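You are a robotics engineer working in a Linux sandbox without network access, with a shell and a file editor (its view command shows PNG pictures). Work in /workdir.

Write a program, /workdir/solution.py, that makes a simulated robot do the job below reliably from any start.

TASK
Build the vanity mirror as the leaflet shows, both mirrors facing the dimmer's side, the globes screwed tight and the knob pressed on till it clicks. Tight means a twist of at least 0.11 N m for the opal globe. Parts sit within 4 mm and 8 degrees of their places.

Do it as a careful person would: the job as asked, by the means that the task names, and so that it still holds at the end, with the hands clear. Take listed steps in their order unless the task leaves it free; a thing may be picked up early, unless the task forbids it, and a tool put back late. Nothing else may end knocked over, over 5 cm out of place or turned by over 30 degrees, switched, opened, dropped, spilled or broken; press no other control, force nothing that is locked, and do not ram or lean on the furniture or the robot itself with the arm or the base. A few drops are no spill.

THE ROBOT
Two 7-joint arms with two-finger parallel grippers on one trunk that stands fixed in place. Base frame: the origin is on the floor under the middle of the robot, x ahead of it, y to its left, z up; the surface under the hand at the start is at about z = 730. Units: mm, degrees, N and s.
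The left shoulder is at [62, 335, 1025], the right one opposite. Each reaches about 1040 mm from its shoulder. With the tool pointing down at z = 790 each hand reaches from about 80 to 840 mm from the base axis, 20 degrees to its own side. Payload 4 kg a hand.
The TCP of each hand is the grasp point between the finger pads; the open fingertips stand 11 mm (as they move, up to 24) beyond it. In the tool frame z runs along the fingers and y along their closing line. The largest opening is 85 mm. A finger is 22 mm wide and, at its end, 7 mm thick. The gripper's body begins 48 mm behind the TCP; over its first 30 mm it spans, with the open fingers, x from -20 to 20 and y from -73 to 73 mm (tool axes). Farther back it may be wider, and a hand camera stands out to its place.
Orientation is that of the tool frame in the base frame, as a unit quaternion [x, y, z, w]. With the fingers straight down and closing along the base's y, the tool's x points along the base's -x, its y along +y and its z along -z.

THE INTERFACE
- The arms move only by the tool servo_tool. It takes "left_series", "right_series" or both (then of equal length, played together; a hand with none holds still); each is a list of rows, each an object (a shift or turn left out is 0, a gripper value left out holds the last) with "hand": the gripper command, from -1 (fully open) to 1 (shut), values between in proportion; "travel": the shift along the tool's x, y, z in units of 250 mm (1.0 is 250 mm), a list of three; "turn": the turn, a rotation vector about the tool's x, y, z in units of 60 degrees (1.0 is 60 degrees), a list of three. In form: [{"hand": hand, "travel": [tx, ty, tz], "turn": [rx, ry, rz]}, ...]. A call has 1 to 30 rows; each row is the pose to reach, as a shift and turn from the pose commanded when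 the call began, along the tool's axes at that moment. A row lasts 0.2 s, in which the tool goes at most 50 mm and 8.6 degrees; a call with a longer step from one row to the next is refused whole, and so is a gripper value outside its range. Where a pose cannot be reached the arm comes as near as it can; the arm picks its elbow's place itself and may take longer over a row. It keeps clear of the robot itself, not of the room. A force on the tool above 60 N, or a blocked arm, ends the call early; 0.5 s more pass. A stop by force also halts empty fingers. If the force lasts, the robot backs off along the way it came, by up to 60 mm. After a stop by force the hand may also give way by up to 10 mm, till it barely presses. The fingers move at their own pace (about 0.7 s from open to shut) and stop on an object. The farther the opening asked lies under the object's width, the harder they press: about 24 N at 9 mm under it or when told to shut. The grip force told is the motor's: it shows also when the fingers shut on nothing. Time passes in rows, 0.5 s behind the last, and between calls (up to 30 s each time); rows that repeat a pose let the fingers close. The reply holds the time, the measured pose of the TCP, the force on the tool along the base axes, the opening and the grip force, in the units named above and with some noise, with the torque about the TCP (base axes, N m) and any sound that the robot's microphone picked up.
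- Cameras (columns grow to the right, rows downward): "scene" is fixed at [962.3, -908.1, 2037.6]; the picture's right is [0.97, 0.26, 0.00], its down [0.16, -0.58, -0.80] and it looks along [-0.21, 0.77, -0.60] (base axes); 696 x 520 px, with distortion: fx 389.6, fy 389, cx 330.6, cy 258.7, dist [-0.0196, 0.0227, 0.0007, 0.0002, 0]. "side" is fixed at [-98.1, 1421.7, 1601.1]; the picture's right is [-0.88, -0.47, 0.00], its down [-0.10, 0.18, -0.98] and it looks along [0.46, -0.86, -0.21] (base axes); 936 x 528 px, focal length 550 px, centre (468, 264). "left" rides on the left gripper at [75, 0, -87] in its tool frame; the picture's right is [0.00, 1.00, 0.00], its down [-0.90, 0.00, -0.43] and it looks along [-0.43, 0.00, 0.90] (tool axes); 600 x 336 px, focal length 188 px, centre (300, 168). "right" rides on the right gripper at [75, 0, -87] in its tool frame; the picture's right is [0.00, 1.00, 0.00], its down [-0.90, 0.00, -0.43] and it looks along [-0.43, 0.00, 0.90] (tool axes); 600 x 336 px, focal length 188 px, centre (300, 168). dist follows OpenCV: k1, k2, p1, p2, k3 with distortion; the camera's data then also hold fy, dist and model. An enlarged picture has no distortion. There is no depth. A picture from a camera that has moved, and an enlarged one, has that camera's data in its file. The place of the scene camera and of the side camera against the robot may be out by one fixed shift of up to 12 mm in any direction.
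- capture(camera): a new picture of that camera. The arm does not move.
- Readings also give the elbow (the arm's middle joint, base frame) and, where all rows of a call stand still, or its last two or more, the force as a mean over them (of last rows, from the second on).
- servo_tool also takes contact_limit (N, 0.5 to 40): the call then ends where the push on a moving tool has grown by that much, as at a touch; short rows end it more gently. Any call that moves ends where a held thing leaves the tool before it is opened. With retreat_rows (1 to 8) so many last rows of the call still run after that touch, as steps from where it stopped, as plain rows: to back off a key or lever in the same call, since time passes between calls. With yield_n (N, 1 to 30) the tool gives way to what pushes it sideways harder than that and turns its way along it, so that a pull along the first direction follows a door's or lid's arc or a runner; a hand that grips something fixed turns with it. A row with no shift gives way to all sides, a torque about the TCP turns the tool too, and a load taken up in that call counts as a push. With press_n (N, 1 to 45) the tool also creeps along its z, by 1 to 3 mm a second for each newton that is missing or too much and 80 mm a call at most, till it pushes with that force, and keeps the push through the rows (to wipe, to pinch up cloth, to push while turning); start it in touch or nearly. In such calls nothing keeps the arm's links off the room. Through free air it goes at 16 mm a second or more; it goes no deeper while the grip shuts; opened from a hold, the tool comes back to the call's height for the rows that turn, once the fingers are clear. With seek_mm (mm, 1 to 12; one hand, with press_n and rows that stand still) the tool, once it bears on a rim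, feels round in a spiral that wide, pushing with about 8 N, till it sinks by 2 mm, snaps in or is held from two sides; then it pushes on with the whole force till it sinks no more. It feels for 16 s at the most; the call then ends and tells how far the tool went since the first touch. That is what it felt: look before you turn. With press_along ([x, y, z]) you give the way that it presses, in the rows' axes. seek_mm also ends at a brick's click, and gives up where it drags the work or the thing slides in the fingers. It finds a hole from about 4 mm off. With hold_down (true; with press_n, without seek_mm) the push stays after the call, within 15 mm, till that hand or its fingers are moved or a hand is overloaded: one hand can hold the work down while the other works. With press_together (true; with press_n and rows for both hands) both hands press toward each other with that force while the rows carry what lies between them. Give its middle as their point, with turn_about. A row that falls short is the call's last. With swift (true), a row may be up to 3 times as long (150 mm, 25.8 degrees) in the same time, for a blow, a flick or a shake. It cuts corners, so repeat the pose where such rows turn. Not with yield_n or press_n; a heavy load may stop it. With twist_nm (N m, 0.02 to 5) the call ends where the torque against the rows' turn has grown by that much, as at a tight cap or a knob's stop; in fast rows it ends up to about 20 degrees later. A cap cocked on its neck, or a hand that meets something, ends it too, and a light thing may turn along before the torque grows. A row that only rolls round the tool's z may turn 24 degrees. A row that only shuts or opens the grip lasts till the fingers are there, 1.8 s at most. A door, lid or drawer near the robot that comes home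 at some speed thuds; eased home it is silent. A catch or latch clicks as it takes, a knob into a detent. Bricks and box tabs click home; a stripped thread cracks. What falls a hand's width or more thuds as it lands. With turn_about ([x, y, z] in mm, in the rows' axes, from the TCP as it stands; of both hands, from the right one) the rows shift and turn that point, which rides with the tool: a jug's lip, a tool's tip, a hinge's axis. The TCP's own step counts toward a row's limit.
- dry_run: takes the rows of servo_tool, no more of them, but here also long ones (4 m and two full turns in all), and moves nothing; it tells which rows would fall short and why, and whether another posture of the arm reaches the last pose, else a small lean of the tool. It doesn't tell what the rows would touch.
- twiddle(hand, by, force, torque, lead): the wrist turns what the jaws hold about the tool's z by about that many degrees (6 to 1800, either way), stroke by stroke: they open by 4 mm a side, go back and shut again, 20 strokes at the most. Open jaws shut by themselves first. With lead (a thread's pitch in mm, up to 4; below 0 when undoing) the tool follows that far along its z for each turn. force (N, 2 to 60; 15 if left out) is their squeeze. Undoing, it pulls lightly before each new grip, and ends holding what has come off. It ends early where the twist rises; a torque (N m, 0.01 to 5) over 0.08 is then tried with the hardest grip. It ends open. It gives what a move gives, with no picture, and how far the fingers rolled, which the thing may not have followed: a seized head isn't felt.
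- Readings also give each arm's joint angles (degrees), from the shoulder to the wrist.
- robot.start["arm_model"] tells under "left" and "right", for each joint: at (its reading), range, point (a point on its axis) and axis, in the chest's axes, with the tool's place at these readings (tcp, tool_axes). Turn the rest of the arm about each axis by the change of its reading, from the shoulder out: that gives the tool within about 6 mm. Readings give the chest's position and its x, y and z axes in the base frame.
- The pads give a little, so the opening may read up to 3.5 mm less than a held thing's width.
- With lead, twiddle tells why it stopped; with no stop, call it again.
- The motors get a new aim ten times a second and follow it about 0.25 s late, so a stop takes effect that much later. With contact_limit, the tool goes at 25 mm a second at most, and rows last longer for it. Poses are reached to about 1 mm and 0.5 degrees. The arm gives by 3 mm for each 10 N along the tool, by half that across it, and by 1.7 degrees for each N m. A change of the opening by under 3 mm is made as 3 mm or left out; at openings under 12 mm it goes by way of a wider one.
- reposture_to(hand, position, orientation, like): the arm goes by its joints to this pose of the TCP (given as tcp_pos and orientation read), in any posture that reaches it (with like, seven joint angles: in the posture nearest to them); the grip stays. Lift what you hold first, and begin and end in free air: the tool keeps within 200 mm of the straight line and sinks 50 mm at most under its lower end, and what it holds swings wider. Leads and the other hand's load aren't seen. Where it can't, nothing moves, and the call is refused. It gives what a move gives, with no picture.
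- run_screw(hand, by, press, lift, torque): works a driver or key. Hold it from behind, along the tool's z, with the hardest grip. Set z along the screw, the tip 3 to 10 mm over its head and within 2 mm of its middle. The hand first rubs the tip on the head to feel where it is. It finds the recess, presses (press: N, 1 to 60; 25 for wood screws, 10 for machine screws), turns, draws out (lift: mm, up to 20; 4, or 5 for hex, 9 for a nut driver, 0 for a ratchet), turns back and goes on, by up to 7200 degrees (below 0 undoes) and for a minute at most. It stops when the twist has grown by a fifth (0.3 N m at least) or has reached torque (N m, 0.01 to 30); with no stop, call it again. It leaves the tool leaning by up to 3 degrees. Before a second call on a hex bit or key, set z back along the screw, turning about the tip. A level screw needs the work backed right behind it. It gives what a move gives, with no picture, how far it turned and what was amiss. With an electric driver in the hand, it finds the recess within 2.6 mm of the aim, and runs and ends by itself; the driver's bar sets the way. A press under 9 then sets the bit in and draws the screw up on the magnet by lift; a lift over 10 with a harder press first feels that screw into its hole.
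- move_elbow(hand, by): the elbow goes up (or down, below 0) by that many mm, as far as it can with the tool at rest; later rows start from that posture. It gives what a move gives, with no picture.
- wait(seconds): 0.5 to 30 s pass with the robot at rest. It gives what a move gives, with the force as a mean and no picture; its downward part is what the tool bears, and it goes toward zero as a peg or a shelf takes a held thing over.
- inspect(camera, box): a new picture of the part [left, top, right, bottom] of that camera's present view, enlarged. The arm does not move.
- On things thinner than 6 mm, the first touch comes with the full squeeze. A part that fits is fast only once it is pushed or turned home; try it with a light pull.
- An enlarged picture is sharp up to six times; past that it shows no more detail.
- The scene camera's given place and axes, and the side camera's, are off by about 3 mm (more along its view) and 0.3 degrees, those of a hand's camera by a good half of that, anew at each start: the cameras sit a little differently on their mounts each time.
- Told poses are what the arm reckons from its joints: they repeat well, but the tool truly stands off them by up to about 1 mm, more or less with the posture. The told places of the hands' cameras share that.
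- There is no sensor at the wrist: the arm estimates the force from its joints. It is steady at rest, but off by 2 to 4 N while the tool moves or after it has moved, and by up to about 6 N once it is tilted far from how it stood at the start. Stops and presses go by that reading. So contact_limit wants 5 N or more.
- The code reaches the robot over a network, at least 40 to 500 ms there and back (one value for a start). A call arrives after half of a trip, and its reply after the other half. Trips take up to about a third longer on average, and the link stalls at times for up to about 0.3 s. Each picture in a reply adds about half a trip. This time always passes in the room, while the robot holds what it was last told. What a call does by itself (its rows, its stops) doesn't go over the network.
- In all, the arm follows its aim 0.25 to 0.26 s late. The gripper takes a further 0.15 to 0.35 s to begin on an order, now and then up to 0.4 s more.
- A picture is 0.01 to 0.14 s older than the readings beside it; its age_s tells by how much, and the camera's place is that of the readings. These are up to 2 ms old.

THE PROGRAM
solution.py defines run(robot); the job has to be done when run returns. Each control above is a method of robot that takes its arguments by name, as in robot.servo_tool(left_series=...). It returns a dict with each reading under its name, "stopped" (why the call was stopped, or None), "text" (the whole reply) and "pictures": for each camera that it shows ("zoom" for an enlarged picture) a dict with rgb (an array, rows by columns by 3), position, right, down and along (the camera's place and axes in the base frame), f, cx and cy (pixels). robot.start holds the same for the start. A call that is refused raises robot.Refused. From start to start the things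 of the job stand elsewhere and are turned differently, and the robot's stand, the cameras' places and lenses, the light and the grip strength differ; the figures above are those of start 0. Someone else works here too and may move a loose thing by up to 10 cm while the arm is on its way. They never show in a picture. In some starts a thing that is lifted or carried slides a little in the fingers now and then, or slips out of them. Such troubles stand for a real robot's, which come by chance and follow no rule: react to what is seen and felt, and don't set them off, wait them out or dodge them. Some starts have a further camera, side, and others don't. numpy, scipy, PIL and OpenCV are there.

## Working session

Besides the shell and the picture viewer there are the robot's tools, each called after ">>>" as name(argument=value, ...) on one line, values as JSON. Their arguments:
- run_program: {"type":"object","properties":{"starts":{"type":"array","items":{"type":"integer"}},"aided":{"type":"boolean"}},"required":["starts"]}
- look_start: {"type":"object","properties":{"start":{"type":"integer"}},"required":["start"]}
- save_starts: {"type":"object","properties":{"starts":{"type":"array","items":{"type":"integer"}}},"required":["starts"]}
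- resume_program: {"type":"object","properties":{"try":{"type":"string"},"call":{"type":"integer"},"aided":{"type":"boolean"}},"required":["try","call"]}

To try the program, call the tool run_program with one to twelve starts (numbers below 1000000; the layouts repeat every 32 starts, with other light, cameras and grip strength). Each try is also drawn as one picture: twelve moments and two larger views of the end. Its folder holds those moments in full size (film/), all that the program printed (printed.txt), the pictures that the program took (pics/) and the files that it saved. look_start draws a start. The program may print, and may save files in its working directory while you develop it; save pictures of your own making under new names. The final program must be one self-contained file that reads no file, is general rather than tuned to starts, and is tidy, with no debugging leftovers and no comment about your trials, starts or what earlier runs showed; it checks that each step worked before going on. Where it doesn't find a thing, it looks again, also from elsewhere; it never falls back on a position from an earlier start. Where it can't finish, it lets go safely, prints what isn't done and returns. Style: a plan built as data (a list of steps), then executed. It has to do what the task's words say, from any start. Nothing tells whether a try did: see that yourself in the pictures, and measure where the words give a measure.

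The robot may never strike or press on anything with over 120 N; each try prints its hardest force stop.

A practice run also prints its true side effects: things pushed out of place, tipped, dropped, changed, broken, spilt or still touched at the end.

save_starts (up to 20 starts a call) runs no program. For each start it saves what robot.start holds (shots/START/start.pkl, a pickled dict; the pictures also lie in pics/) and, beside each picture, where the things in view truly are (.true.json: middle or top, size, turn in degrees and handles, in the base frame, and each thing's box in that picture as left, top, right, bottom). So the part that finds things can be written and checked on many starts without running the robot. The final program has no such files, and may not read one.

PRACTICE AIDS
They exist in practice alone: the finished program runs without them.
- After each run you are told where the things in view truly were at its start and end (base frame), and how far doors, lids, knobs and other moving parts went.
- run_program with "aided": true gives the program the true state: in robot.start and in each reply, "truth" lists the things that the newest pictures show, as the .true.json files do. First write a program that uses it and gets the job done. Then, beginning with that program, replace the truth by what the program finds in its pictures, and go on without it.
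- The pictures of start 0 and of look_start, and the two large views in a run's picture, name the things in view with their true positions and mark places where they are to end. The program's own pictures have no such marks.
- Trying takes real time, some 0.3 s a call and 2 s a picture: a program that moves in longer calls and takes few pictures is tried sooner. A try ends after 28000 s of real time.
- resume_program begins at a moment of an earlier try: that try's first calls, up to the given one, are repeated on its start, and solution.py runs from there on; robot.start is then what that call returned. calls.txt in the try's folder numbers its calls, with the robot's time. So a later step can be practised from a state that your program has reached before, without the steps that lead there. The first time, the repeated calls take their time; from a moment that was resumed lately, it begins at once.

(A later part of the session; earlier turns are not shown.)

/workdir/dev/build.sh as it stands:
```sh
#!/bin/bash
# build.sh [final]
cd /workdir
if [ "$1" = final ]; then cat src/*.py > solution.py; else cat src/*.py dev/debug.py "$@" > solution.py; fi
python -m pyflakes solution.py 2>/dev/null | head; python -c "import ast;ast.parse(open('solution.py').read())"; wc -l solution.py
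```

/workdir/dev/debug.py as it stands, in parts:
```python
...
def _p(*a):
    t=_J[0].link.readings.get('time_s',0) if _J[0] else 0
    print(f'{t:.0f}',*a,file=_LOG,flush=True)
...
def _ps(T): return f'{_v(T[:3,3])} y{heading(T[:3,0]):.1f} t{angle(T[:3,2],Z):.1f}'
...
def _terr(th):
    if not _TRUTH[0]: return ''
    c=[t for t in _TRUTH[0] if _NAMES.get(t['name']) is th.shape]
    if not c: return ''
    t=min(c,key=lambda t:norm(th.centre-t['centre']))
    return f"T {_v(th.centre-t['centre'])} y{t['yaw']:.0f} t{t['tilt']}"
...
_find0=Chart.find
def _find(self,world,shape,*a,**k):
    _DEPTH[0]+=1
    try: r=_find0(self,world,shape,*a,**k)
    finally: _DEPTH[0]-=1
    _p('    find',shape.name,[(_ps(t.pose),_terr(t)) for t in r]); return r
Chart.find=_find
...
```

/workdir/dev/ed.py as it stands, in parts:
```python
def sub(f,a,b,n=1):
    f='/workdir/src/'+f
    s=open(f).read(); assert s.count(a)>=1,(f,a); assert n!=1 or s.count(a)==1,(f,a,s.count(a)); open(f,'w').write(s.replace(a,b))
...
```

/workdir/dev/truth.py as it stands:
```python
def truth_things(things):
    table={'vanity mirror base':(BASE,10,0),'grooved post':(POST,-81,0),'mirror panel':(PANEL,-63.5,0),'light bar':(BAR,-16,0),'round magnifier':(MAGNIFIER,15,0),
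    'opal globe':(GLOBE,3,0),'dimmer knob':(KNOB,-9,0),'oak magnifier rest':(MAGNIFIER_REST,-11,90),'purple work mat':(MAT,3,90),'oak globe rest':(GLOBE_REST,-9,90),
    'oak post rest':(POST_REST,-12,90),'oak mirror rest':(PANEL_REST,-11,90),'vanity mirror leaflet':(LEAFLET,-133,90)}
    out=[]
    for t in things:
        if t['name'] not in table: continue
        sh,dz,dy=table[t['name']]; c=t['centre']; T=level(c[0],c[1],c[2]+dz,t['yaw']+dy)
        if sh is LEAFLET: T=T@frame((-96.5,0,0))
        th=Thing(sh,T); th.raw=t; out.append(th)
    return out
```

```bash
cd /workdir; cat src/k_job.py; cat dev/off.py dev/ed.py dev/ctx.sh
```

```text
# ---------------------------------------------------------------- the work

THREAD_PITCH, TIGHTENING_NM = 2.0, 0.18
TWISTING = Handling(GLOBE, 36.0, (0, 0, 0), (Y,), (0,), ((0, 14),), ALL_ROUND)
STROKE = -np.linspace(0, 60, 16)
STROKING = Handling(GLOBE, 36.0, (0, 0, -3), (Y,), (15, 22, 30), ((0, 13),), ALL_ROUND, sweep=STROKE[3::3])
PRESSING = Handling(KNOB, 0.0, (0, 0, 18), (Y,), (10, 17, 25, 35), ((9, 0),), ALL_ROUND)
NUDGES = [0 * X] * 2 + [0.8 * bearing(turn) for turn in (90, 270, 0, 180)] + [1.5 * bearing(turn) for turn in range(30, 390, 60)]


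class Job(Watch):
    """Takes parts to their places; whereabouts are the poses where the part in hand would be if it had slipped."""

    whereabouts, troubles = (), 0

    def hosts(self, place):
        return self.world.assembly() if place.host is self.world.base else [place.host] if place.host else []

    def confirm(self, arm, part):
        """Measures the part that the hand is about to take; returns the small motion that this shows."""
        before = part.pose
        result = fit([self.picture(arm, outline(part))], [standing([part], 1.5, 0.2, 0.1, 2)], self.world.things, 3)[0]
        if result.quality < FAIR_FIT or offset_from(part, before) > 6:
            part.pose = before
            raise Trouble(f"the {part.shape.name} is no longer where it was")
        return part.pose @ inv(before)

    def pick_up(self, part, transfer):
        arm, handling = transfer.arm, HANDLING[part.shape]
        self.go(arm, backed(transfer.tool, STAND_OFF))
        arm.fingers(handling.opening)
        tool = self.confirm(arm, part) @ transfer.tool
        arm.move(backed(tool, STAND_OFF - 10))
        if arm.feel(tool, 8, 5) and apart(arm.pose, tool)[0] > 2:
            raise Trouble(f"the hand met something on its way to the {part.shape.name}")
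        self.confirm(arm, part)
        arm.fingers(max(handling.width - 12, 0))
        if abs(arm.opening - handling.width + 1) > 3.5:
            raise Trouble(f"the fingers did not close on the {part.shape.name}")
        arm.load, part.seat, self.whereabouts = part, None, [part.pose]
        arm.in_hand = arm.as_gripped = inv(transfer.grasp)
        arm.move(shifted(arm.aim, Z * 32), 6)
        if self.world.base.is_under(part.centre) and not self.sees_base(self.both_pictures(outline(self.world.base))):
            arm.feel(shifted(arm.aim, -Z * 32))
            self.let_go(arm)
            raise Trouble(f"the base came up with the {part.shape.name}")

    def sight(self, arm, place):
        """Measures the part in the fingers and what it goes into, in the same pictures."""
        world, part, hosts = self.world, arm.load, self.hosts(place)
        if not arm.holds():
            raise Trouble(f"the {part.shape.name} has slipped from the fingers")
        part.pose = arm.pose @ arm.in_hand
        views = self.both_pictures(np.vstack([outline(part), carried(place.pose, part.shape.corners)]))
        views += [self.picture(arm, outline(*hosts))] if hosts else []
        result, gripped = measure_held(views, arm, world)
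        if result.quality < POOR_FIT:
            raise Trouble(f"the {part.shape.name} is not seen well in the fingers")
        world.set_base(world.base.pose)
        if hosts and fit(views, [gripped, standing(hosts, 3, 0.7, 0.1, 1.5)], world.things, 3.5)[1].quality < FAIR_FIT:
            raise Trouble(f"the {hosts[0].shape.name} is no longer where it was")
        arm.in_hand = inv(arm.pose) @ part.pose

    def as_held(self, arm, place):
        """The cost of putting the held part at the place, and the place as the part will be turned in it."""
        access = Access(Room(self.world, [arm.load]), arm, HANDLING[arm.load.shape], place, inv(arm.in_hand)[None])
        cost, tool = access.best(0)
        return cost, None if tool is None else Place(place.host, place.offset @ inv(place.pose) @ tool @ arm.in_hand, place.depth)

    def lower(self, arm, place, nudge):
        """Lowers the held part just into its place and then all the way; tells whether it got there."""
        part = arm.load
        feet = np.array([-X, X]) * max(part.shape.box[1, 0] - 30, 0)
        arm.move(shifted(place.pose @ inv(arm.in_hand), nudge + Z * (place.depth + 4)), 4)
        for height in [place.depth - 4] * (place.depth > 14) + [-1 if place.depth else -3]:
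            touched = arm.feel(shifted(arm.aim, Z * (place.pose[2, 3] + height - (arm.aim @ arm.in_hand)[2, 3])))
            if touched and height > 0:
                return False
            self.sight(arm, place)
            off = carried(part.pose, feet) - carried(shifted(place.pose, Z * max(height, 0)), feet)
            if np.abs(off[:, 2]).max() > (3 if place.depth else 7) or norm(off, axis=1).max() > 8:
                return False
        return True

    def raise_to(self, arm, place, height):
        arm.move(shifted(arm.aim, Z * max(place.pose[2, 3] + height - (arm.aim @ arm.in_hand)[2, 3], 0)), 6)

    def let_go(self, arm):
        part = arm.load
        part.pose = arm.pose @ arm.in_hand
        arm.load = None
        arm.fingers(HANDLING[part.shape].opening)
        arm.move(backed(arm.aim, STAND_OFF), 10)

    def put_down(self, arm, place):
        """Carries the held part to a place and sets it in; where it meets a rim it is lifted and aimed anew."""
        name, place = arm.load.shape.name, self.as_held(arm, place)[1]
        if place is None:
            raise Trouble(f"the {name} cannot be put there as it sits in the fingers")
        self.go(arm, shifted(place.pose @ inv(arm.in_hand), Z * (place.depth + 35)))
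        self.sight(arm, place)
        height, self.whereabouts = place.depth + 35, [place.pose]
        for nudge in NUDGES:
            if self.as_held(arm, place)[1] is None:
                raise Trouble(f"the {name} has slid too far in the fingers")
            arm.follow(arm.line(shifted(place.pose @ inv(arm.in_hand), Z * height), 8))
            height = place.depth + 8
            arm.move(shifted(place.pose @ inv(arm.in_hand), Z * height), 8)
            self.sight(arm, place)
            if self.lower(arm, place, place.pose[:3, :3] @ nudge):
                return self.let_go(arm)
            self.raise_to(arm, place, height + 4)
            self.sight(arm, place)
        raise Trouble(f"the {name} did not go in")

    def set_aside(self, arm):
        """Puts the held part down in its rest or on a free spot of the mat."""
        stops = [(penalty + self.as_held(arm, stop)[0], stop) for penalty, stop in Planner(self.world, [arm], arm.load).stops()]
        if not stops:
            raise Trouble(f"there is no place to put the {arm.load.shape.name} down")
        self.put_down(arm, min(stops, key=lambda entry: entry[0])[1])

    def sits_at(self, part, seat, views):
        """Measures a part against the base; tells whether it is at the seat, the right way round."""
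        world = self.world
        world.set_base(world.base.pose)
        part.pose = world.base.pose @ seat

        def resting():
            return Freedom([part], (2, 2, 2, 1, 1, 0.3), np.eye(3), part.pose[:3, 3])

        best_fit(views, part, lookalikes(part.shape, part.pose), resting, world.things, 4, 0.15)
        others = standing([thing for thing in world.assembly() if thing is not part], 1, 0.5, 0.1, 0.5)
        quality = fit(views, [resting(), others], world.things, 3)[0].quality
        distance, turn = apart(part.pose, world.base.pose @ seat)
        return quality > FAIR_FIT and distance < 3.5 and turn < 7

    def check_seat(self, part, seat):
        """Takes a part as built in if it is seen at its seat, at once or from closer by."""
        world = self.world
        seat = min(seat @ HANDLING[part.shape].symmetries, key=lambda pose: apart(world.base.pose @ pose, part.pose)[1])
        views = self.both_pictures(outline(part, *world.all(BAR) * (part.shape is GLOBE) or [world.base]))
        views += [self.front_view(part)] if part.shape in (PANEL, MAGNIFIER) else []
        if not self.sits_at(part, seat, views):
            part.pose = world.base.pose @ seat
            if not self.sits_at(part, seat, views + self.close_views(part)):
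                raise Trouble(f"the {part.shape.name} is not seen at its place")
        part.seat = seat

    def seated(self, seat):
        """The part that is built in at or just over a seat, if any."""
        return next((thing for thing in self.world.assembly()[1:] if apart(thing.seat, seat)[0] < 8), None)

    def build_in(self, shape, seat, depth):
        """Takes a loose part of the shape to its seat on the base."""
        world = self.world
        if self.seated(seat):
            return
        place = Place(world.base, seat, depth)
        self.locate_base()
        loose = [thing for thing in world.all(shape) if thing.seat is None]
        if not loose:
            loose = [Thing(shape, world.mat.pose)]
            self.search(loose[0])
        part = min(loose, key=lambda thing: norm(thing.pose[:3, 3] - place.pose[:3, 3]))
        if len(loose) > 1 and norm(part.pose[:3, 3] - place.pose[:3, 3]) > 30:
            part = min(loose, key=lambda thing: Planner(world, self.arms, thing, self.troubles).plan(place).cost)
        for _ in range(4):
            self.locate(part)
            if norm(part.centre - carried(place.pose, shape.centre)) < 3.5:
                with suppress(Trouble):
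                    return self.check_seat(part, seat)
            transfer = Planner(world, self.arms, part, self.troubles).plan(place)
            if transfer.arm is None:
                raise Trouble(f"no grasp takes the {shape.name} to its place")
            self.pick_up(part, transfer)
            self.put_down(transfer.arm, transfer.place)
            if transfer.place is place:
                return self.check_seat(part, seat)
        raise Trouble(f"the {shape.name} got no nearer to its place")

    def reach_for(self, part, *handlings):
        """Brings a hand to stand off from a built-in part, by the first handling that gets at it.

        Returns the arm, the tool's pose at the part and that handling.
        """
        place, room = Place(None, part.pose), Room(self.world, [part])
        for handling in handlings:
            choices = [(access.best(index)[0] + penalty, arm, access.best(index)[1]) for arm in self.arms
                       for access in [Access(room, arm, handling, place, handling.grasps)]
                       for index, penalty in enumerate(handling.penalties)]
            _, arm, tool = min(choices, key=lambda choice: choice[0])
            if tool is not None:
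                break
        else:
            raise Trouble(f"no hand gets at the {part.shape.name}")
        grasp = inv(part.pose) @ tool
        self.go(arm, backed(tool, STAND_OFF))
        arm.fingers(handling.opening)
        if not self.sees_base(self.both_pictures(outline(*self.world.assembly()))):
            self.locate_base()
            raise Trouble("the base was not where it had been")
        return arm, part.pose @ grasp, handling

    @staticmethod
    def twist_upright(arm):
        """Screws a globe in by rolling the wrist; tells whether the torque was reached."""
        for _ in range(4):
            reply = arm.twiddle(720, lead=THREAD_PITCH, torque=TIGHTENING_NM, force=15)
            if "torque asked for" in str(reply["stopped"]) + reply["text"]:
                return True
        return False

    @staticmethod
    def twist_leaning(arm, globe, tool):
        """Screws a far globe in by swinging a leaning hand round it; the whole arm's torque reading is coarse,
        so it counts as tight only when it resists three strokes in a row."""
        stroke = [globe.pose @ level(0, 0, 0, yaw) @ inv(globe.pose) @ tool for yaw in STROKE]
        stalls = 0
        for _ in range(30):
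            arm.fingers(STROKING.width - 12)
            stopped = arm.send(stroke[1:], twist_nm=0.3)["stopped"]
            twist = arm.reading("wrist_torque")[2]
            arm.fingers(STROKING.opening - 4)
            stalls = stalls + 1 if stopped or twist - arm.reading("wrist_torque")[2] > 0.22 else 0
            if stalls == 3:
                return True
            reached = np.argmin([apart(pose, arm.pose)[1] for pose in stroke])
            arm.follow(stroke[reached::-1] + stroke[:1])
        return False

    def screw_tight(self, seat):
        globe = self.seated(seat)
        arm, tool, handling = self.reach_for(globe, TWISTING, STROKING)
        arm.move(backed(tool, 35), 12)
        if arm.feel(tool, 8, 5) and apart(arm.pose, tool)[0] > 2:
            raise Trouble("the hand met something on its way to the globe")
        tight = self.twist_upright(arm) if handling is TWISTING else self.twist_leaning(arm, globe, tool)
        arm.fingers(handling.opening + 6)
        arm.move(backed(arm.aim, 55), 10)
        self.check_seat(globe, seat)
        if not tight:
            raise Trouble("the globe did not get tight")

    def press_home(self, seat):
        knob = self.seated(seat)
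        arm, tool, _ = self.reach_for(knob, PRESSING)
        arm.fingers(0.0)
        heard = len(self.link.sounds)
        arm.move(shifted(tool, Z * 12), 10)
        arm.feel(shifted(tool, -Z * 4))
        arm.press_down(25)
        arm.move(shifted(arm.aim, Z * 20), 10)
        arm.move(backed(arm.aim, STAND_OFF), 15)
        arm.fingers(Arm.FULL_OPENING)
        knob.clicked |= any("click" in sound for sound in self.link.sounds[heard:])
        if not knob.clicked:
            raise Trouble("the knob did not click")
        self.check_seat(knob, seat)

    def look_over(self):
        """Checks the finished work from the dimmer's side."""
        world = self.world
        front = heading(world.base.pose[:3, 1])
        views = [self.look(outline(*world.assembly()), 360, (45, 55, 65), front + side * np.array([20, 40, 60, 80]), world.base)
                 for side in (1, -1)]
        if not self.sees_base(views):
            raise Trouble("the base is no longer where it was")
        for part in world.assembly()[1:]:
            if not self.sits_at(part, part.seat, views):
                self.check_seat(part, part.seat)

    def clear_hands(self):
        for arm in self.arms:
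            self.park(arm)

    def recover(self):
        """Leaves both hands empty and clear of the work."""
        for arm in sorted(self.arms, key=lambda arm: arm.load is not None):
            arm.forget_aim()
            if arm.load is None:
                self.back_off(arm)
            elif arm.holds():
                raised = shifted(arm.aim, Z * np.clip(1000 - arm.aim[2, 3], 40, 160))
                arm.move(shifted(raised, arm.reach_gap(raised)), 10)
                self.locate_base()
                self.set_aside(arm)
            else:
                part, arm.load = arm.load, None
                self.back_off(arm)
                part.pose, *elsewhere = self.whereabouts
                self.locate(part, *elsewhere)

    def give_up(self):
        """Puts down what is held, if need be right where it is, and takes the hands away."""
        with suppress(Trouble, Fatal):
            self.recover()
        for arm in self.arms:
            with suppress(Trouble):
                if arm.load:
                    arm.feel(shifted(arm.aim, Z * (TABLE_Z - arm.aim[2, 3])), 6, 5)
                    self.let_go(arm)
                self.park(arm)

    def back_off(self, arm):
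        if Room(self.world).round_hand(arm.pose, arm.opening) < 15:
            arm.fingers(min(arm.opening + 15, Arm.FULL_OPENING) if arm.reading("grasp_force") > 3 else arm.asked)
            arm.feel(backed(arm.aim, STAND_OFF), 12, 5)


# ---------------------------------------------------------------- the plan

@dataclass
class Step:
    title: str
    action: object
    arguments: tuple = ()


def make_plan():
    """The leaflet's steps; seats are poses in the base's frame, each with the depth that the part goes in."""
    knob = level(55, -30, 0)
    plan = [Step("find the parts", Job.take_stock),
            Step("measure the base", Job.calibrate),
            Step("stand the first post in the base", Job.build_in, (POST, level(-100, 22, -22, 0), 22)),
            Step("stand the second post in the base", Job.build_in, (POST, level(100, 22, -22, 180), 22)),
            Step("slide the mirror panel between the posts", Job.build_in, (PANEL, level(0, 22, 0), 128)),
            Step("lay the light bar on the posts", Job.build_in, (BAR, level(0, 22, 128), 12))]
    for number, x in enumerate(LAMP_PLACES, 1):
        plan += [Step(f"set globe {number} in its socket", Job.build_in, (GLOBE, level(x, 22, 189), 6)),
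                 Step(f"screw globe {number} tight", Job.screw_tight, (level(x, 22, 183),))]
    return plan + [Step("stand the magnifier in the base", Job.build_in, (MAGNIFIER, level(-55, -30, 40), 16)),
                   Step("set the knob on its shaft", Job.build_in, (KNOB, shifted(knob, 2 * Z), 9)),
                   Step("press the knob on till it clicks", Job.press_home, (knob,)),
                   Step("look the work over", Job.look_over),
                   Step("take the hands away", Job.clear_hands)]


def perform(job, step, tries=5):
    """Carries a step out, clearing up and beginning it anew after each trouble."""
    for job.troubles in range(tries):
        try:
            if job.troubles:
                job.recover()
            return step.action(job, *step.arguments)
        except Trouble as trouble:
            print(f"{step.title}: {trouble}")
    raise Fatal(f"could not {step.title}")


def run(robot):
    job, pending = Job(robot), make_plan()
    try:
        while pending:
            perform(job, pending[0])
            pending.pop(0)
    except Fatal as reason:
        job.give_up()
        print(f"Stopped: {reason}. Not done: " + "; ".join(step.title for step in pending))
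    else:
        print("The vanity mirror is built.")
import pickle,glob,time,sys,types,json
exec(''.join(open(f).read() for f in sorted(glob.glob('/workdir/src/*.py')))+open('/workdir/dev/truth.py').read())
from PIL import Image
class FakeArm:
    def __init__(s,side): s.name=side; s.error=np.eye(4); s.arm=side!='scene'; s.play=(2,2,2.5,.2,.2,.2) if s.arm else (10,10,10,.35,.35,.35)
def mkview(d,arms):
    v=View.__new__(View); v.source=arms[d['side']]
    if 'tool' in d: d=dict(d,told=d['tool']@d['on_tool'],robot=[(d['tool'],[block(*b.T)*(1,k,1) for b in hand_boxes(d['opening'])[:5] for k in(1,-1)])])
    for k in ('told','robot','rgb','f','middle'): setattr(v,k,d[k])
    if v.rgb.ndim<3: v.rgb=cv2.imdecode(v.rgb,1)
    v.tag=d.get('tag'); v.thing=d.get('thing'); return v
def load(start):
    f=sorted(glob.glob(f'/workdir/runs/0[01]0_start{start}/data.pkl')+glob.glob(f'/workdir/runs/00*_start{start}/data.pkl'))[-1]
    log,tr=pickle.load(open(f,'rb')); arms={s:FakeArm(s) for s in('left','right')}
    return [mkview(d,arms) for d in log],truth_things(tr),arms
STARTS=[1,2,3,5,6,7,8,9,10,15]
def mont(ims,cols,out='/workdir/pics/m1.png',sc=1):
    ims=[cv2.resize(i if i.ndim==3 else np.dstack([i]*3),None,fx=sc,fy=sc,interpolation=cv2.INTER_AREA) for i in ims]
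    h=max(i.shape[0] for i in ims); w=max(i.shape[1] for i in ims); W=np.zeros((h*((len(ims)+cols-1)//cols),w*cols,3),'u1')
    for k,i in enumerate(ims): W[k//cols*h:k//cols*h+i.shape[0],k%cols*w:k%cols*w+i.shape[1]]=i
    Image.fromarray(W).save(out)
def overlay(v,things,others=(),sc=1):
    im=cv2.resize(v.rgb,None,fx=sc,fy=sc,interpolation=cv2.INTER_CUBIC)
    for th in things:
        t=Tracing(v,th,others)
        if len(t.points)==0: continue
        for p in t.project(v.camera)[0]: cv2.circle(im,tuple(np.round(((p+.5)*sc-.5)*4).astype(int)),3,(0,255,0),-1,cv2.LINE_AA,2)
    return im
def fs(f): return f'seen {f.seen:.0f} e {f.edges:.2f} c {f.colour:.2f} m {f.marks:.2f} q {f.quality:.2f}'
def ps(T): return f'{np.round(T[:3,3],1)} yaw {heading(T[:3,0]):.1f} tilt {angle(T[:3,2],Z):.1f}'
def calib(V,T):
    b=[t for t in T if t.shape is BASE][0]; p0=b.pose.copy()
    f=fit([v for v in V if v.tag=='calib'],[standing([b],10,1.5,LEVEL,5)],T,5,True)[0]
    return b,p0,f
def crop(v,th,T,rad,size=330,sc=2,pt=None):
    im=overlay(v,[th],T,sc); p,d=v.project(th.centre if pt is None else pt); c=((p+.5)*sc).astype(int); r=int(rad*v.f/d*sc)
    im=cv2.copyMakeBorder(im,r+200,r+200,r+200,r+200,0); c=c+200
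    return cv2.resize(im[c[1]:c[1]+2*r,c[0]:c[0]+2*r],(size,size),interpolation=cv2.INTER_AREA)
def toneim(v):
    t=v.tones; cols=dict(white=(255,255,255),brass=(255,255,0),oak=(110,60,20),pink=(255,0,0),purple=(0,0,160))
    im=np.zeros(v.rgb.shape,np.float32)
    for k in ('purple','oak','white','pink','brass'):
        im=im*(1-t[k][...,None])+t[k][...,None]*cols[k]
    return im.astype('u1')
SH={s.name:s for s in (BASE,POST,PANEL,BAR,GLOBE,MAGNIFIER,KNOB,MAT,LEAFLET,POST_REST,PANEL_REST,GLOBE_REST,MAGNIFIER_REST)}
class Run:
    def __init__(s,pat):
        s.dir=sorted(glob.glob(f'/workdir/runs/{pat}'))[-1]
        s.raw,s.fits=pickle.load(open(s.dir+'/data.pkl','rb')); s.arms={k:FakeArm(k) for k in('left','right','scene')}
        s.V=[mkview(d,s.arms) for d in s.raw]
        for v,d in zip(s.V,s.raw): v.truth=d['truth']
        for k,m in s.fits[-1]['mounts'].items(): s.arms[k].error=m
    def case(s,i,when='after'):
        F=s.fits[i]; d={}
        def th(e): return d.setdefault(e[2],Thing(SH[e[0]],e[1].copy()))
        groups=[[th(e) for e in g] for g in F[when]]; others=[th(e) for e in F['others']]
        return [s.V[k] for k in F['views']],[Freedom(g,*f) for g,f in zip(groups,F['free'])],others,F['reach']
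    def show(s,i,sc=1):
        V,Fr,O,_=s.case(i); th=[t for f in Fr for t in f.things]
        return [overlay(v,th,O+[t for t in th if t not in O],sc) for v in V]
def sub(f,a,b,n=1):
    f='/workdir/src/'+f
    s=open(f).read(); assert s.count(a)>=1,(f,a); assert n!=1 or s.count(a)==1,(f,a,s.count(a)); open(f,'w').write(s.replace(a,b))
def cut(f,a,b,new):
    f='/workdir/src/'+f
    s=open(f).read(); i=s.index(a); j=s.index(b,i) if b else len(s); open(f,'w').write(s[:i]+new+s[j:])
#!/bin/bash
# ctx.sh run start [before] [after] [nth trouble]
f=/workdir/runs/$1_start$2/debug.txt
n=$(grep -n '!!' $f | grep -v take_stock | sed -n "${5:-1}p" | cut -d: -f1)
sed -n "$((n-${3:-25})),$((n+${4:-3}))p" $f | cut -c1-${W:-190}
```

```bash
cd /workdir; export PYTHONPATH=$PYTHONPATH:/workdir/dev; grep -h "heard: [^N]" runs/01*_start*/debug.txt | sed 's/.*heard: \([^p]*\)pos.*/\1/' | sort | uniq -c | head; grep -h "press_n" runs/017_start7/debug.txt | cut -c1-400
python - <<'E'
from ed import *
sub('k_job.py','any("click" in sound for sound in self.link.sounds[heard:])','any("snap" in sound or "click" in sound for sound in self.link.sounds[heard:])')
s=open('/workdir/dev/debug.py').read()
s=s.replace("""def _find(self,world,shape,*a,**k):""","""def _find(self,world,shapes,*a,**k):""").replace("_find0(self,world,shape,*a,**k)","_find0(self,world,shapes,*a,**k)").replace("_p('    find',shape.name,[(_ps(t.pose),_terr(t)) for t in r])","_p('    find',[s.name for s in shapes],[(t.shape.name,_ps(t.pose),round(t.rating,2),_terr(t)) for t in r])")
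open('/workdir/dev/debug.py','w').write(s)
E
dev/build.sh
```

```text
      1 1428   call 592 servo_tool {'press_n': 25} stop: None heard: snap pos [466.5, -71.5, 810.2] F [-7.1, 6.9, 24.9] w 0.0 {}
      1 1463   call 607 servo_tool {'press_n': 25} stop: None heard: snap pos [488.3, 38.0, 810.7] F [-3.0, 3.0, 24.9] w 0.0 {}
      2 thud 
      1 thud, thud 
1428   call 592 servo_tool {'press_n': 25} stop: None heard: snap pos [466.5, -71.5, 810.2] F [-7.1, 6.9, 24.9] w 0.0 {}
2045 solution.py
```

>>> run_program(starts=[1,3,4,5,6,8,9,10], aided=true)

```text
start 1: the program ran to its end; ended at 1096 s after 431 calls; force stops 0; side effects: none; picture: runs/020_start1/film.png
truly, at the start (base frame, mm): vanity mirror base middle [582.0, 162.0, 756.0], turned -69.0 degrees; grooved post middle [457.0, 408.0, 822.0], turned -89.0 degrees; grooved post middle [458.0, 338.0, 822.0], turned -179.0 degrees; mirror panel middle [612.0, 425.0, 804.0], turned -89.0 degrees; light bar middle [670.0, -144.0, 752.0], turned -89.0 degrees; round magnifier middle [520.0, -303.0, 777.0], turned 7.0 degrees; opal globe middle [410.0, -57.0, 750.0], turned -115.0 degrees; opal globe middle [475.0, -61.0, 750.0], turned 36.0 degrees; opal globe middle [576.0, -251.0, 769.0], turned -60.0 degrees; opal globe middle [764.0, -127.0, 744.0], turned 147.0 degrees; dimmer knob middle [421.0, 8.0, 745.0], turned 14.0 degrees; purple work mat middle [546.0, 144.0, 733.0], turned -89.0 degrees; oak magnifier rest middle [466.0, -177.0, 747.0], turned -89.0 degrees; oak post rest middle [458.0, 373.0, 748.0], turned -89.0 degrees; oak globe rest middle [575.0, -146.0, 745.0], turned -89.0 degrees; oak mirror rest middle [612.0, 425.0, 747.0], turned -89.0 degrees
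truly, at the end (base frame, mm): vanity mirror base middle [582.0, 162.0, 756.0], turned -69.0 degrees; grooved post middle [638.0, 76.0, 825.0], turned 111.0 degrees; grooved post middle [567.0, 263.0, 825.0], turned -69.0 degrees; mirror panel middle [602.0, 170.0, 829.0], turned -69.0 degrees; light bar middle [602.0, 170.0, 910.0], turned -69.0 degrees; round magnifier middle [520.0, -303.0, 777.0], turned 7.0 degrees; opal globe middle [589.0, 202.0, 941.0], turned 179.0 degrees; opal globe middle [615.0, 137.0, 941.0], turned -178.0 degrees; opal globe middle [564.0, 268.0, 941.0], turned -37.0 degrees; opal globe middle [764.0, -127.0, 744.0], turned 147.0 degrees; dimmer knob middle [421.0, 8.0, 745.0], turned 14.0 degrees; oak post rest middle [458.0, 373.0, 748.0], turned -89.0 degrees
set globe 4 in its socket: no grasp takes the globe to its place
set globe 4 in its socket: no grasp takes the globe to its place
set globe 4 in its socket: no grasp takes the globe to its place
set globe 4 in its socket: no grasp takes the globe to its place
set globe 4 in its socket: no grasp takes the globe to its place
Stopped: could not set globe 4 in its socket. Not done: set globe 4 in its socket; screw globe 4 tight; stand the magnifier in the base; set the knob on its shaft; press the knob on till it clicks; look the work over; take the hands away
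real 663 cpu 83 views 185

start 3: the program ran to its end; ended at 1281 s after 611 calls; force stops 0; side effects: none; picture: runs/020_start3/film.png
truly, at the start (base frame, mm): vanity mirror base middle [575.0, 36.0, 756.0], turned 164.0 degrees; grooved post middle [514.0, 328.0, 822.0], turned -90.0 degrees; grooved post middle [514.0, 258.0, 822.0], turned 180.0 degrees; mirror panel middle [669.0, 343.0, 804.0], turned -90.0 degrees; light bar middle [697.0, -353.0, 752.0], turned -80.0 degrees; round magnifier middle [497.0, -139.0, 777.0], turned 33.0 degrees; opal globe middle [441.0, -284.0, 750.0], turned 136.0 degrees; opal globe middle [571.0, -185.0, 750.0], turned -132.0 degrees; opal globe middle [749.0, -145.0, 750.0], turned -53.0 degrees; opal globe middle [683.0, -105.0, 750.0], turned 138.0 degrees; dimmer knob middle [421.0, -126.0, 743.0], turned -114.0 degrees; purple work mat middle [599.0, 63.0, 733.0], turned -90.0 degrees; oak magnifier rest middle [514.0, -257.0, 747.0], turned -90.0 degrees; oak post rest middle [514.0, 293.0, 748.0], turned -90.0 degrees; oak globe rest middle [624.0, -227.0, 745.0], turned -90.0 degrees; oak mirror rest middle [669.0, 343.0, 747.0], turned -90.0 degrees
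truly, at the end (base frame, mm): vanity mirror base middle [575.0, 37.0, 756.0], turned 164.0 degrees; grooved post middle [473.0, 43.0, 825.0], turned -16.0 degrees; grooved post middle [665.0, -12.0, 825.0], turned 164.0 degrees; mirror panel middle [569.0, 16.0, 829.0], turned 164.0 degrees; light bar middle [569.0, 15.0, 910.0], turned -16.0 degrees; round magnifier middle [557.0, -255.0, 757.0], turned -101.0 degrees; opal globe middle [670.0, -13.0, 941.0], turned -102.0 degrees; opal globe middle [536.0, 25.0, 941.0], turned -76.0 degrees; opal globe middle [603.0, 6.0, 941.0], turned 175.0 degrees; opal globe middle [468.0, 44.0, 941.0], turned -94.0 degrees; dimmer knob middle [421.0, -126.0, 743.0], turned -114.0 degrees
stand the magnifier in the base: the right hand did not get through: it fell short
stand the magnifier in the base: the right hand did not get through: it fell short
stand the magnifier in the base: the right hand did not get through: it fell short
stand the magnifier in the base: the right hand did not get through: it fell short
stand the magnifier in the base: the right hand did not get through: it fell short
Stopped: could not stand the magnifier in the base. Not done: stand the magnifier in the base; set the knob on its shaft; press the knob on till it clicks; look the work over; take the hands away
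real 799 cpu 95 views 214

start 4: the program ran to its end; ended at 1456 s after 632 calls; force stops 0; side effects: none; picture: runs/020_start4/film.png
truly, at the start (base frame, mm): vanity mirror base middle [343.0, -33.0, 756.0], turned -120.0 degrees; grooved post middle [313.0, 234.0, 822.0], turned -92.0 degrees; grooved post middle [310.0, 164.0, 822.0], turned 178.0 degrees; mirror panel middle [468.0, 243.0, 804.0], turned -92.0 degrees; light bar middle [518.0, -218.0, 752.0], turned 87.0 degrees; round magnifier middle [290.0, -466.0, 777.0], turned -166.0 degrees; opal globe middle [276.0, -279.0, 750.0], turned 161.0 degrees; opal globe middle [344.0, -223.0, 750.0], turned -113.0 degrees; opal globe middle [483.0, -420.0, 750.0], turned -177.0 degrees; opal globe middle [608.0, -283.0, 744.0], turned -45.0 degrees; dimmer knob middle [224.0, -199.0, 745.0], turned 60.0 degrees; purple work mat middle [388.0, -34.0, 733.0], turned -92.0 degrees; oak post rest middle [311.0, 199.0, 748.0], turned -92.0 degrees; oak globe rest middle [403.0, -325.0, 745.0], turned -92.0 degrees; oak magnifier rest middle [292.0, -351.0, 747.0], turned -92.0 degrees; vanity mirror leaflet middle [690.0, -20.0, 863.0], turned -90.0 degrees
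truly, at the end (base frame, mm): vanity mirror base middle [343.0, -32.0, 756.0], turned -120.0 degrees; grooved post middle [312.0, -130.0, 825.0], turned 59.0 degrees; grooved post middle [413.0, 43.0, 825.0], turned -120.0 degrees; mirror panel middle [362.0, -43.0, 829.0], turned -120.0 degrees; light bar middle [362.0, -43.0, 910.0], turned -120.0 degrees; round magnifier middle [346.0, 30.0, 791.0], turned -120.0 degrees; opal globe middle [344.0, -73.0, 941.0], turned -49.0 degrees; opal globe middle [309.0, -133.0, 941.0], turned -66.0 degrees; opal globe middle [415.0, 48.0, 941.0], turned -96.0 degrees; opal globe middle [380.0, -13.0, 941.0], turned -91.0 degrees; dimmer knob middle [290.0, -65.0, 775.0], turned -159.0 degrees; oak magnifier rest middle [292.0, -351.0, 747.0], turned -92.0 degrees
The vanity mirror is built.
real 905 cpu 122 views 259

start 5: the program ran to its end; ended at 1426 s after 647 calls; force stops 0; side effects: none; picture: runs/020_start5/film.png
truly, at the start (base frame, mm): vanity mirror base middle [621.0, 181.0, 756.0], turned -21.0 degrees; grooved post middle [510.0, 395.0, 822.0], turned -90.0 degrees; grooved post middle [510.0, 325.0, 822.0], turned 180.0 degrees; mirror panel middle [665.0, 410.0, 804.0], turned -90.0 degrees; light bar middle [757.0, -210.0, 752.0], turned -57.0 degrees; round magnifier middle [414.0, 0.0, 771.0], turned -22.0 degrees; opal globe middle [724.0, 20.0, 750.0], turned -110.0 degrees; opal globe middle [481.0, 39.0, 750.0], turned 80.0 degrees; opal globe middle [440.0, -47.0, 750.0], turned 102.0 degrees; opal globe middle [527.0, -122.0, 750.0], turned -87.0 degrees; dimmer knob middle [719.0, -47.0, 745.0], turned 36.0 degrees; oak magnifier rest middle [510.0, -190.0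, 747.0], turned -90.0 degrees; oak globe rest middle [620.0, -160.0, 745.0], turned -90.0 degrees; oak post rest middle [510.0, 360.0, 748.0], turned -90.0 degrees; purple work mat middle [595.0, 130.0, 733.0], turned -90.0 degrees; oak mirror rest middle [665.0, 410.0, 747.0], turned -90.0 degrees
truly, at the end (base frame, mm): vanity mirror base middle [621.0, 181.0, 756.0], turned -21.0 degrees; grooved post middle [535.0, 237.0, 825.0], turned -21.0 degrees; grooved post middle [723.0, 166.0, 825.0], turned 159.0 degrees; mirror panel middle [629.0, 201.0, 829.0], turned -21.0 degrees; light bar middle [628.0, 201.0, 910.0], turned -21.0 degrees; round magnifier middle [559.0, 173.0, 791.0], turned -22.0 degrees; opal globe middle [726.0, 164.0, 941.0], turned -103.0 degrees; opal globe middle [661.0, 189.0, 941.0], turned -102.0 degrees; opal globe middle [596.0, 214.0, 941.0], turned -100.0 degrees; opal globe middle [531.0, 239.0, 941.0], turned -177.0 degrees; dimmer knob middle [662.0, 133.0, 775.0], turned 88.0 degrees
The vanity mirror is built.
real 869 cpu 103 views 232

start 6: the program ran to its end; ended at 1485 s after 808 calls; force stops 0; side effects: none; picture: runs/020_start6/film.png
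truly, at the start (base frame, mm): vanity mirror base middle [625.0, 193.0, 756.0], turned 24.0 degrees; grooved post middle [498.0, 402.0, 822.0], turned -89.0 degrees; grooved post middle [499.0, 332.0, 822.0], turned -179.0 degrees; mirror panel middle [653.0, 419.0, 804.0], turned -89.0 degrees; light bar middle [718.0, -106.0, 752.0], turned 94.0 degrees; round magnifier middle [544.0, -155.0, 777.0], turned -53.0 degrees; opal globe middle [662.0, -50.0, 750.0], turned 31.0 degrees; opal globe middle [616.0, -116.0, 769.0], turned -89.0 degrees; opal globe middle [618.0, -311.0, 750.0], turned -140.0 degrees; opal globe middle [488.0, -273.0, 750.0], turned 13.0 degrees; dimmer knob middle [461.0, 14.0, 745.0], turned -172.0 degrees; oak magnifier rest middle [507.0, -183.0, 747.0], turned -89.0 degrees; oak globe rest middle [616.0, -151.0, 745.0], turned -89.0 degrees; oak post rest middle [498.0, 367.0, 748.0], turned -89.0 degrees; purple work mat middle [587.0, 138.0, 733.0], turned -89.0 degrees; oak mirror rest middle [653.0, 419.0, 747.0], turned -89.0 degrees
truly, at the end (base frame, mm): vanity mirror base middle [625.0, 193.0, 756.0], turned 24.0 degrees; grooved post middle [525.0, 172.0, 825.0], turned 24.0 degrees; grooved post middle [708.0, 254.0, 825.0], turned -156.0 degrees; mirror panel middle [616.0, 213.0, 829.0], turned 24.0 degrees; light bar middle [616.0, 213.0, 910.0], turned 24.0 degrees; round magnifier middle [587.0, 144.0, 791.0], turned 24.0 degrees; opal globe middle [712.0, 256.0, 941.0], turned -166.0 degrees; opal globe middle [520.0, 170.0, 941.0], turned -109.0 degrees; opal globe middle [648.0, 227.0, 941.0], turned -139.0 degrees; opal globe middle [584.0, 199.0, 941.0], turned -160.0 degrees; dimmer knob middle [688.0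, 188.0, 775.0], turned 139.0 degrees
set the knob on its shaft: the left hand did not get through: stopped in row 8 (left hand): the held thing left the tool; the commanded pose is now the measured one
The vanity mirror is built.
real 981 cpu 132 views 350

start 8: the program ran to its end; ended at 1124 s after 498 calls; force stops 0; side effects: none; picture: runs/020_start8/film.png
truly, at the start (base frame, mm): vanity mirror base middle [428.0, 103.0, 756.0], turned -174.0 degrees; grooved post middle [358.0, 355.0, 822.0], turned -89.0 degrees; grooved post middle [359.0, 285.0, 822.0], turned -179.0 degrees; mirror panel middle [513.0, 372.0, 804.0], turned -89.0 degrees; light bar middle [571.0, -197.0, 752.0], turned -89.0 degrees; round magnifier middle [676.0, -220.0, 737.0], turned -72.0 degrees; opal globe middle [360.0, -87.0, 750.0], turned -152.0 degrees; opal globe middle [354.0, -18.0, 750.0], turned 54.0 degrees; opal globe middle [587.0, -27.0, 750.0], turned 4.0 degrees; opal globe middle [432.0, -325.0, 750.0], turned 95.0 degrees; dimmer knob middle [424.0, -135.0, 745.0], turned -69.0 degrees; oak globe rest middle [476.0, -198.0, 745.0], turned -89.0 degrees; oak magnifier rest middle [367.0, -230.0, 747.0], turned -89.0 degrees; oak mirror rest middle [513.0, 372.0, 747.0], turned -89.0 degrees; purple work mat middle [447.0, 91.0, 733.0], turned -89.0 degrees; oak post rest middle [358.0, 320.0, 748.0], turned -89.0 degrees
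truly, at the end (base frame, mm): vanity mirror base middle [428.0, 103.0, 756.0], turned -174.0 degrees; grooved post middle [331.0, 71.0, 825.0], turned 6.0 degrees; grooved post middle [530.0, 92.0, 825.0], turned -174.0 degrees; mirror panel middle [431.0, 82.0, 829.0], turned -174.0 degrees; light bar middle [431.0, 82.0, 910.0], turned 7.0 degrees; round magnifier middle [676.0, -220.0, 737.0], turned -72.0 degrees; opal globe middle [535.0, 94.0, 941.0], turned -88.0 degrees; opal globe middle [465.0, 86.0, 941.0], turned 105.0 degrees; opal globe middle [396.0, 78.0, 941.0], turned -57.0 degrees; opal globe middle [326.0, 70.0, 941.0], turned -97.0 degrees; dimmer knob middle [424.0, -135.0, 745.0], turned -69.0 degrees
stand the magnifier in the base: no grasp takes the magnifier to its place
stand the magnifier in the base: no grasp takes the magnifier to its place
stand the magnifier in the base: no grasp takes the magnifier to its place
stand the magnifier in the base: no grasp takes the magnifier to its place
stand the magnifier in the base: no grasp takes the magnifier to its place
Stopped: could not stand the magnifier in the base. Not done: stand the magnifier in the base; set the knob on its shaft; press the knob on till it clicks; look the work over; take the hands away
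real 719 cpu 95 views 210

start 9: the program ran to its end; ended at 1277 s after 581 calls; force stops 0; side effects: none; picture: runs/020_start9/film.png
truly, at the start (base frame, mm): vanity mirror base middle [558.0, 56.0, 756.0], turned -91.0 degrees; grooved post middle [453.0, 324.0, 822.0], turned -91.0 degrees; grooved post middle [452.0, 254.0, 822.0], turned 179.0 degrees; mirror panel middle [609.0, 336.0, 804.0], turned -91.0 degrees; light bar middle [705.0, -270.0, 752.0], turned 41.0 degrees; round magnifier middle [366.0, -47.0, 777.0], turned -17.0 degrees; opal globe middle [649.0, -77.0, 750.0], turned -132.0 degrees; opal globe middle [518.0, -188.0, 750.0], turned -58.0 degrees; opal globe middle [467.0, -362.0, 750.0], turned 17.0 degrees; opal globe middle [646.0, -129.0, 750.0], turned 47.0 degrees; dimmer knob middle [363.0, -108.0, 745.0], turned -166.0 degrees; purple work mat middle [533.0, 57.0, 733.0], turned -91.0 degrees; oak post rest middle [453.0, 289.0, 748.0], turned -91.0 degrees; oak magnifier rest middle [442.0, -261.0, 747.0], turned -91.0 degrees; vanity mirror leaflet middle [844.0, 74.0, 863.0], turned -92.0 degrees; oak globe rest middle [553.0, -233.0, 745.0], turned -91.0 degrees
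truly, at the end (base frame, mm): vanity mirror base middle [558.0, 57.0, 756.0], turned -91.0 degrees; grooved post middle [582.0, 157.0, 825.0], turned -91.0 degrees; grooved post middle [578.0, -44.0, 825.0], turned 89.0 degrees; mirror panel middle [580.0, 57.0, 829.0], turned -91.0 degrees; light bar middle [580.0, 57.0, 910.0], turned -91.0 degrees; round magnifier middle [529.0, 113.0, 791.0], turned -91.0 degrees; opal globe middle [580.0, 22.0, 941.0], turned -70.0 degrees; opal globe middle [579.0, -48.0, 941.0], turned -130.0 degrees; opal globe middle [581.0, 92.0, 941.0], turned -137.0 degrees; opal globe middle [582.0, 162.0, 941.0], turned 150.0 degrees; dimmer knob middle [527.0, 2.0, 775.0], turned 58.0 degrees
The vanity mirror is built.
real 812 cpu 114 views 236

start 10: the program ran to its end; ended at 1266 s after 615 calls; force stops 0; side effects: none; picture: runs/020_start10/film.png
truly, at the start (base frame, mm): vanity mirror base middle [466.0, 36.0, 756.0], turned 95.0 degrees; grooved post middle [349.0, 293.0, 822.0], turned -91.0 degrees; grooved post middle [348.0, 223.0, 822.0], turned 179.0 degrees; mirror panel middle [505.0, 306.0, 804.0], turned -91.0 degrees; light bar middle [543.0, -309.0, 752.0], turned -93.0 degrees; round magnifier middle [626.0, -325.0, 771.0], turned 122.0 degrees; opal globe middle [406.0, -163.0, 750.0], turned -75.0 degrees; opal globe middle [286.0, -217.0, 750.0], turned 44.0 degrees; opal globe middle [619.0, -254.0, 746.0], turned -125.0 degrees; opal globe middle [348.0, -402.0, 750.0], turned 74.0 degrees; dimmer knob middle [301.0, -77.0, 745.0], turned 96.0 degrees; oak globe rest middle [451.0, -263.0, 745.0], turned -91.0 degrees; oak magnifier rest middle [341.0, -292.0, 747.0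], turned -91.0 degrees; purple work mat middle [431.0, 27.0, 733.0], turned -91.0 degrees; oak post rest middle [349.0, 258.0, 748.0], turned -91.0 degrees; oak mirror rest middle [505.0, 306.0, 747.0], turned -91.0 degrees
truly, at the end (base frame, mm): vanity mirror base middle [466.0, 36.0, 756.0], turned 95.0 degrees; grooved post middle [452.0, -66.0, 825.0], turned 95.0 degrees; grooved post middle [436.0, 134.0, 825.0], turned -85.0 degrees; mirror panel middle [444.0, 35.0, 829.0], turned 95.0 degrees; light bar middle [444.0, 35.0, 910.0], turned -85.0 degrees; round magnifier middle [501.0, -16.0, 791.0], turned 95.0 degrees; opal globe middle [435.0, 139.0, 941.0], turned 105.0 degrees; opal globe middle [447.0, 0.0, 941.0], turned 74.0 degrees; opal globe middle [441.0, 70.0, 941.0], turned -39.0 degrees; opal globe middle [453.0, -70.0, 941.0], turned -61.0 degrees; dimmer knob middle [491.0, 93.0, 775.0], turned -58.0 degrees
set globe 3 in its socket: the right hand did not get through: stopped in row 6 (right hand): the held thing left the tool; the commanded pose is now the measured one
press the knob on till it clicks: the knob did not click
The vanity mirror is built.
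real 822 cpu 123 views 246
```

```bash
cd /workdir; W=200 dev/ctx.sh 020 1 14 1; echo ------; W=420 dev/ctx.sh 020 3 14 6; echo -----; W=200 dev/ctx.sh 020 8 10 1
```

```text
1007     best#667+1 v163+2 globe s294 e0.79 m0.86 q0.70 614.7,136.7,949.6 y20.8 t0.3 mv 0.9/0.3 T -0.3,-0.3,0.5 y-178 t0
1007     fit#668 v163+2 globe s294 e0.77 m0.86 q0.69 614.4,136.8,949.3 y20.8 t0.3 mv 0.4/0.0 T -0.6,-0.2,0.3 y-178 t0
1007     fit#668 v163+2 base s4477 e0.79 m0.84 q0.69 581.1,161.4,766.2 y-69.2 t0.2 mv 0.3/0.2 T -0.9,-0.6,0.7 y-69 t0
1007 build_in (call 392) globe  
1007 locate_base (call 392)
1007     fit#669 v165+2 base s5543 e0.77 m0.85 q0.66 581.2,161.5,766.1 y-69.2 t0.2 mv 0.2/0.2 T -0.9,-0.5,0.6 y-69 t0
1007 examine (call 394) globe
1007 close_views (call 394) globe
1028     best#670+14 v167+1 globe s162 e0.93 m0.89 q0.82 772.0,-124.1,749.1 y28.4 t68.4 mv 4.0/22.2 T 1.5,-0.8,2.1 y147 t71
1034     best#684+1 v167+2 globe s327 e0.92 m0.89 q0.81 771.4,-124.4,747.2 y25.6 t69.8 mv 2.0/1.7 T 0.8,-1.2,0.4 y147 t71
1034     best#685+13 v167+2 globe s326 e0.93 m0.90 q0.82 771.4,-124.4,747.2 y34.0 t70.0 mv 0.1/2.9 T 0.8,-1.2,0.4 y147 t71
1034     best#698+6 v167+2 globe s326 e0.94 m0.92 q0.82 771.4,-124.4,747.2 y38.4 t70.0 mv 0.0/1.5 T 0.8,-1.2,0.4 y147 t71
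1034     best#704+2 v167+2 globe s328 e0.95 m0.90 q0.83 771.4,-124.5,747.8 y30.1 t70.5 mv 0.8/0.2 T 0.8,-1.3,1.1 y147 t71
1034   plan globe [ 765. -128.  745.] cost inf cpu 0.5
1034 !! build_in: Trouble no grasp takes the globe to its place
1034 recover (call 404)
------
1161     fit#849 v186+2 base s5345 e0.77 m0.75 q0.68 574.8,36.7,766.3 y164.1 t0.1 mv 0.9/0.3 T -0.2,-0.3,0.8 y164 t0
1161 build_in (call 529) magnifier  
1161 locate_base (call 529)
1161     fit#850 v188+2 base s5717 e0.74 m0.74 q0.66 575.0,37.0,766.1 y164.1 t0.1 mv 0.3/0.1 T -0.1,-0.0,0.6 y164 t0
1161 examine (call 531) magnifier
1161 close_views (call 531) magnifier
1173     best#851+6 v190+2 magnifier s438 e0.90 m0.50 q0.77 496.5,-138.4,792.3 y32.3 t0.2 mv 1.2/179.8 T -0.5,0.6,0.3 y33 t0
1173     best#857+4 v190+2 magnifier s438 e0.90 m0.50 q0.77 496.6,-138.4,792.1 y32.3 t0.0 mv 0.2/179.8 T -0.4,0.6,0.1 y33 t0
1173   plan magnifier [ 497. -138.  777.] cost 0.0 cpu 0.8 right STOP 513.1,-256.0,798.1 y179.8 t0.0 lean 0 tilt 0
1173 pick_up (call 538) magnifier 
1192     fit#861 v192+1 magnifier s247 e0.93 m0.50 q0.77 495.7,-137.6,792.1 y32.5 t0.0 mv 1.1/0.2 T -1.3,1.4,0.1 y33 t0
1197     fit#862 v193+1 magnifier s266 e0.91 m0.50 q0.83 495.8,-137.3,792.0 y32.6 t0.0 mv 0.3/0.1 T -1.2,1.7,0.0 y33 t0
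1200 put_down (call 551) right 
1209   SHORT right call 554 4/39 goal 513.1,-256.0,853.9 y-90.2 t180.0 j0 [18.0, 32.1, 16.0, 99.7, 165.3, -50.3, -155.1] j [47.9, 88.1, 117.5, 101.2, 97.4, -117.5, -175.4] model [np.float64(480.0), np.float64(47.0), np.float64(99.0), array([ 286., -293., 1378.])] elbow [353.0, -28.0, 1033.3] time_s: 1208.9 left_tcp_pos: [330.1, 600.1, 1098.7] left_orientation: [0.943, 0.284, 0.02, 0.174] left_contact_force: [-0.4, 2.
1209 !! put_down: Trouble the right hand did not get through: it fell short
1209 !! build_in: Trouble the right hand did not get through: it fell short
1209 recover (call 554)
1211   SHORT right call 555 85/1 goal 512.5,-256.3,1000.0 y-50.9 t178.9 j0 [47.9, 88.1, 117.5, 101.2, 97.4, -117.5, -175.4] j [47.9, 80.8, 119.1, 97.5, 103.7, -117.9, -175.3] model [np.float64(540.0), np.float64(71.0), np.float64(59.0), array([ 220., -306., 1413.])] elbow [350.0, -31.1, 1087.1] time_s: 1211.0 left_tcp_pos: [330.0, 600.1, 1098.7] left_orientation: [0.943, 0.284, 0.02, 0.174] left_contact_force: [-0.4,
1211 !! recover: Trouble the right hand did not get through: it fell short
1211 recover (call 555)
1212   SHORT right call 556 57/1 goal 511.3,-257.9,1000.0 y-50.6 t179.0 j0 [47.9, 80.8, 119.1, 97.5, 103.7, -117.9, -175.3] j [47.9, 76.9, 119.3, 95.4, 107.0, -117.9, -175.2] model [np.float64(537.0), np.float64(70.0), np.float64(59.0), array([ 218., -307., 1414.])] elbow [346.1, -35.1, 1115.2] time_s: 1212.4 left_tcp_pos: [330.1, 600.1, 1098.7] left_orientation: [0.943, 0.284, 0.02, 0.174] left_contact_force: [-0.4,
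-----
1055     fit#880 v186+4 globe s525 e0.53 m0.85 q0.43 326.0,69.6,949.1 y-53.6 t0.3 mv 0.2/0.2 T 0.0,-0.4,0.1 y-97 t0
1055     fit#880 v186+4 base s6435 e0.72 m0.73 q0.63 427.5,103.0,766.3 y-173.6 t0.1 mv 0.5/0.1 T -0.6,-0.0,0.8 y-174 t0
1055 build_in (call 459) magnifier  
1055 locate_base (call 459)
1055     fit#881 v190+2 base s6318 e0.77 m0.71 q0.65 427.5,103.1,766.1 y-173.4 t0.1 mv 0.2/0.2 T -0.5,0.1,0.6 y-174 t0
1055 examine (call 461) magnifier
1055 close_views (call 461) magnifier
1076     best#882+6 v192+2 magnifier s908 e0.88 m0.93 q0.84 690.1,-214.8,737.5 y-72.3 t91.5 mv 4.0/179.5 T -0.2,0.6,0.9 y-72 t92
1076     best#888+4 v192+2 magnifier s916 e0.72 m0.88 q0.66 690.6,-214.4,737.0 y-72.0 t87.0 mv 2.5/180.0 T 0.4,0.9,-0.8 y-72 t92
1076   plan magnifier [ 676. -219.  738.] cost inf cpu 0.3
1076 !! build_in: Trouble no grasp takes the magnifier to its place
1076 recover (call 470)
```

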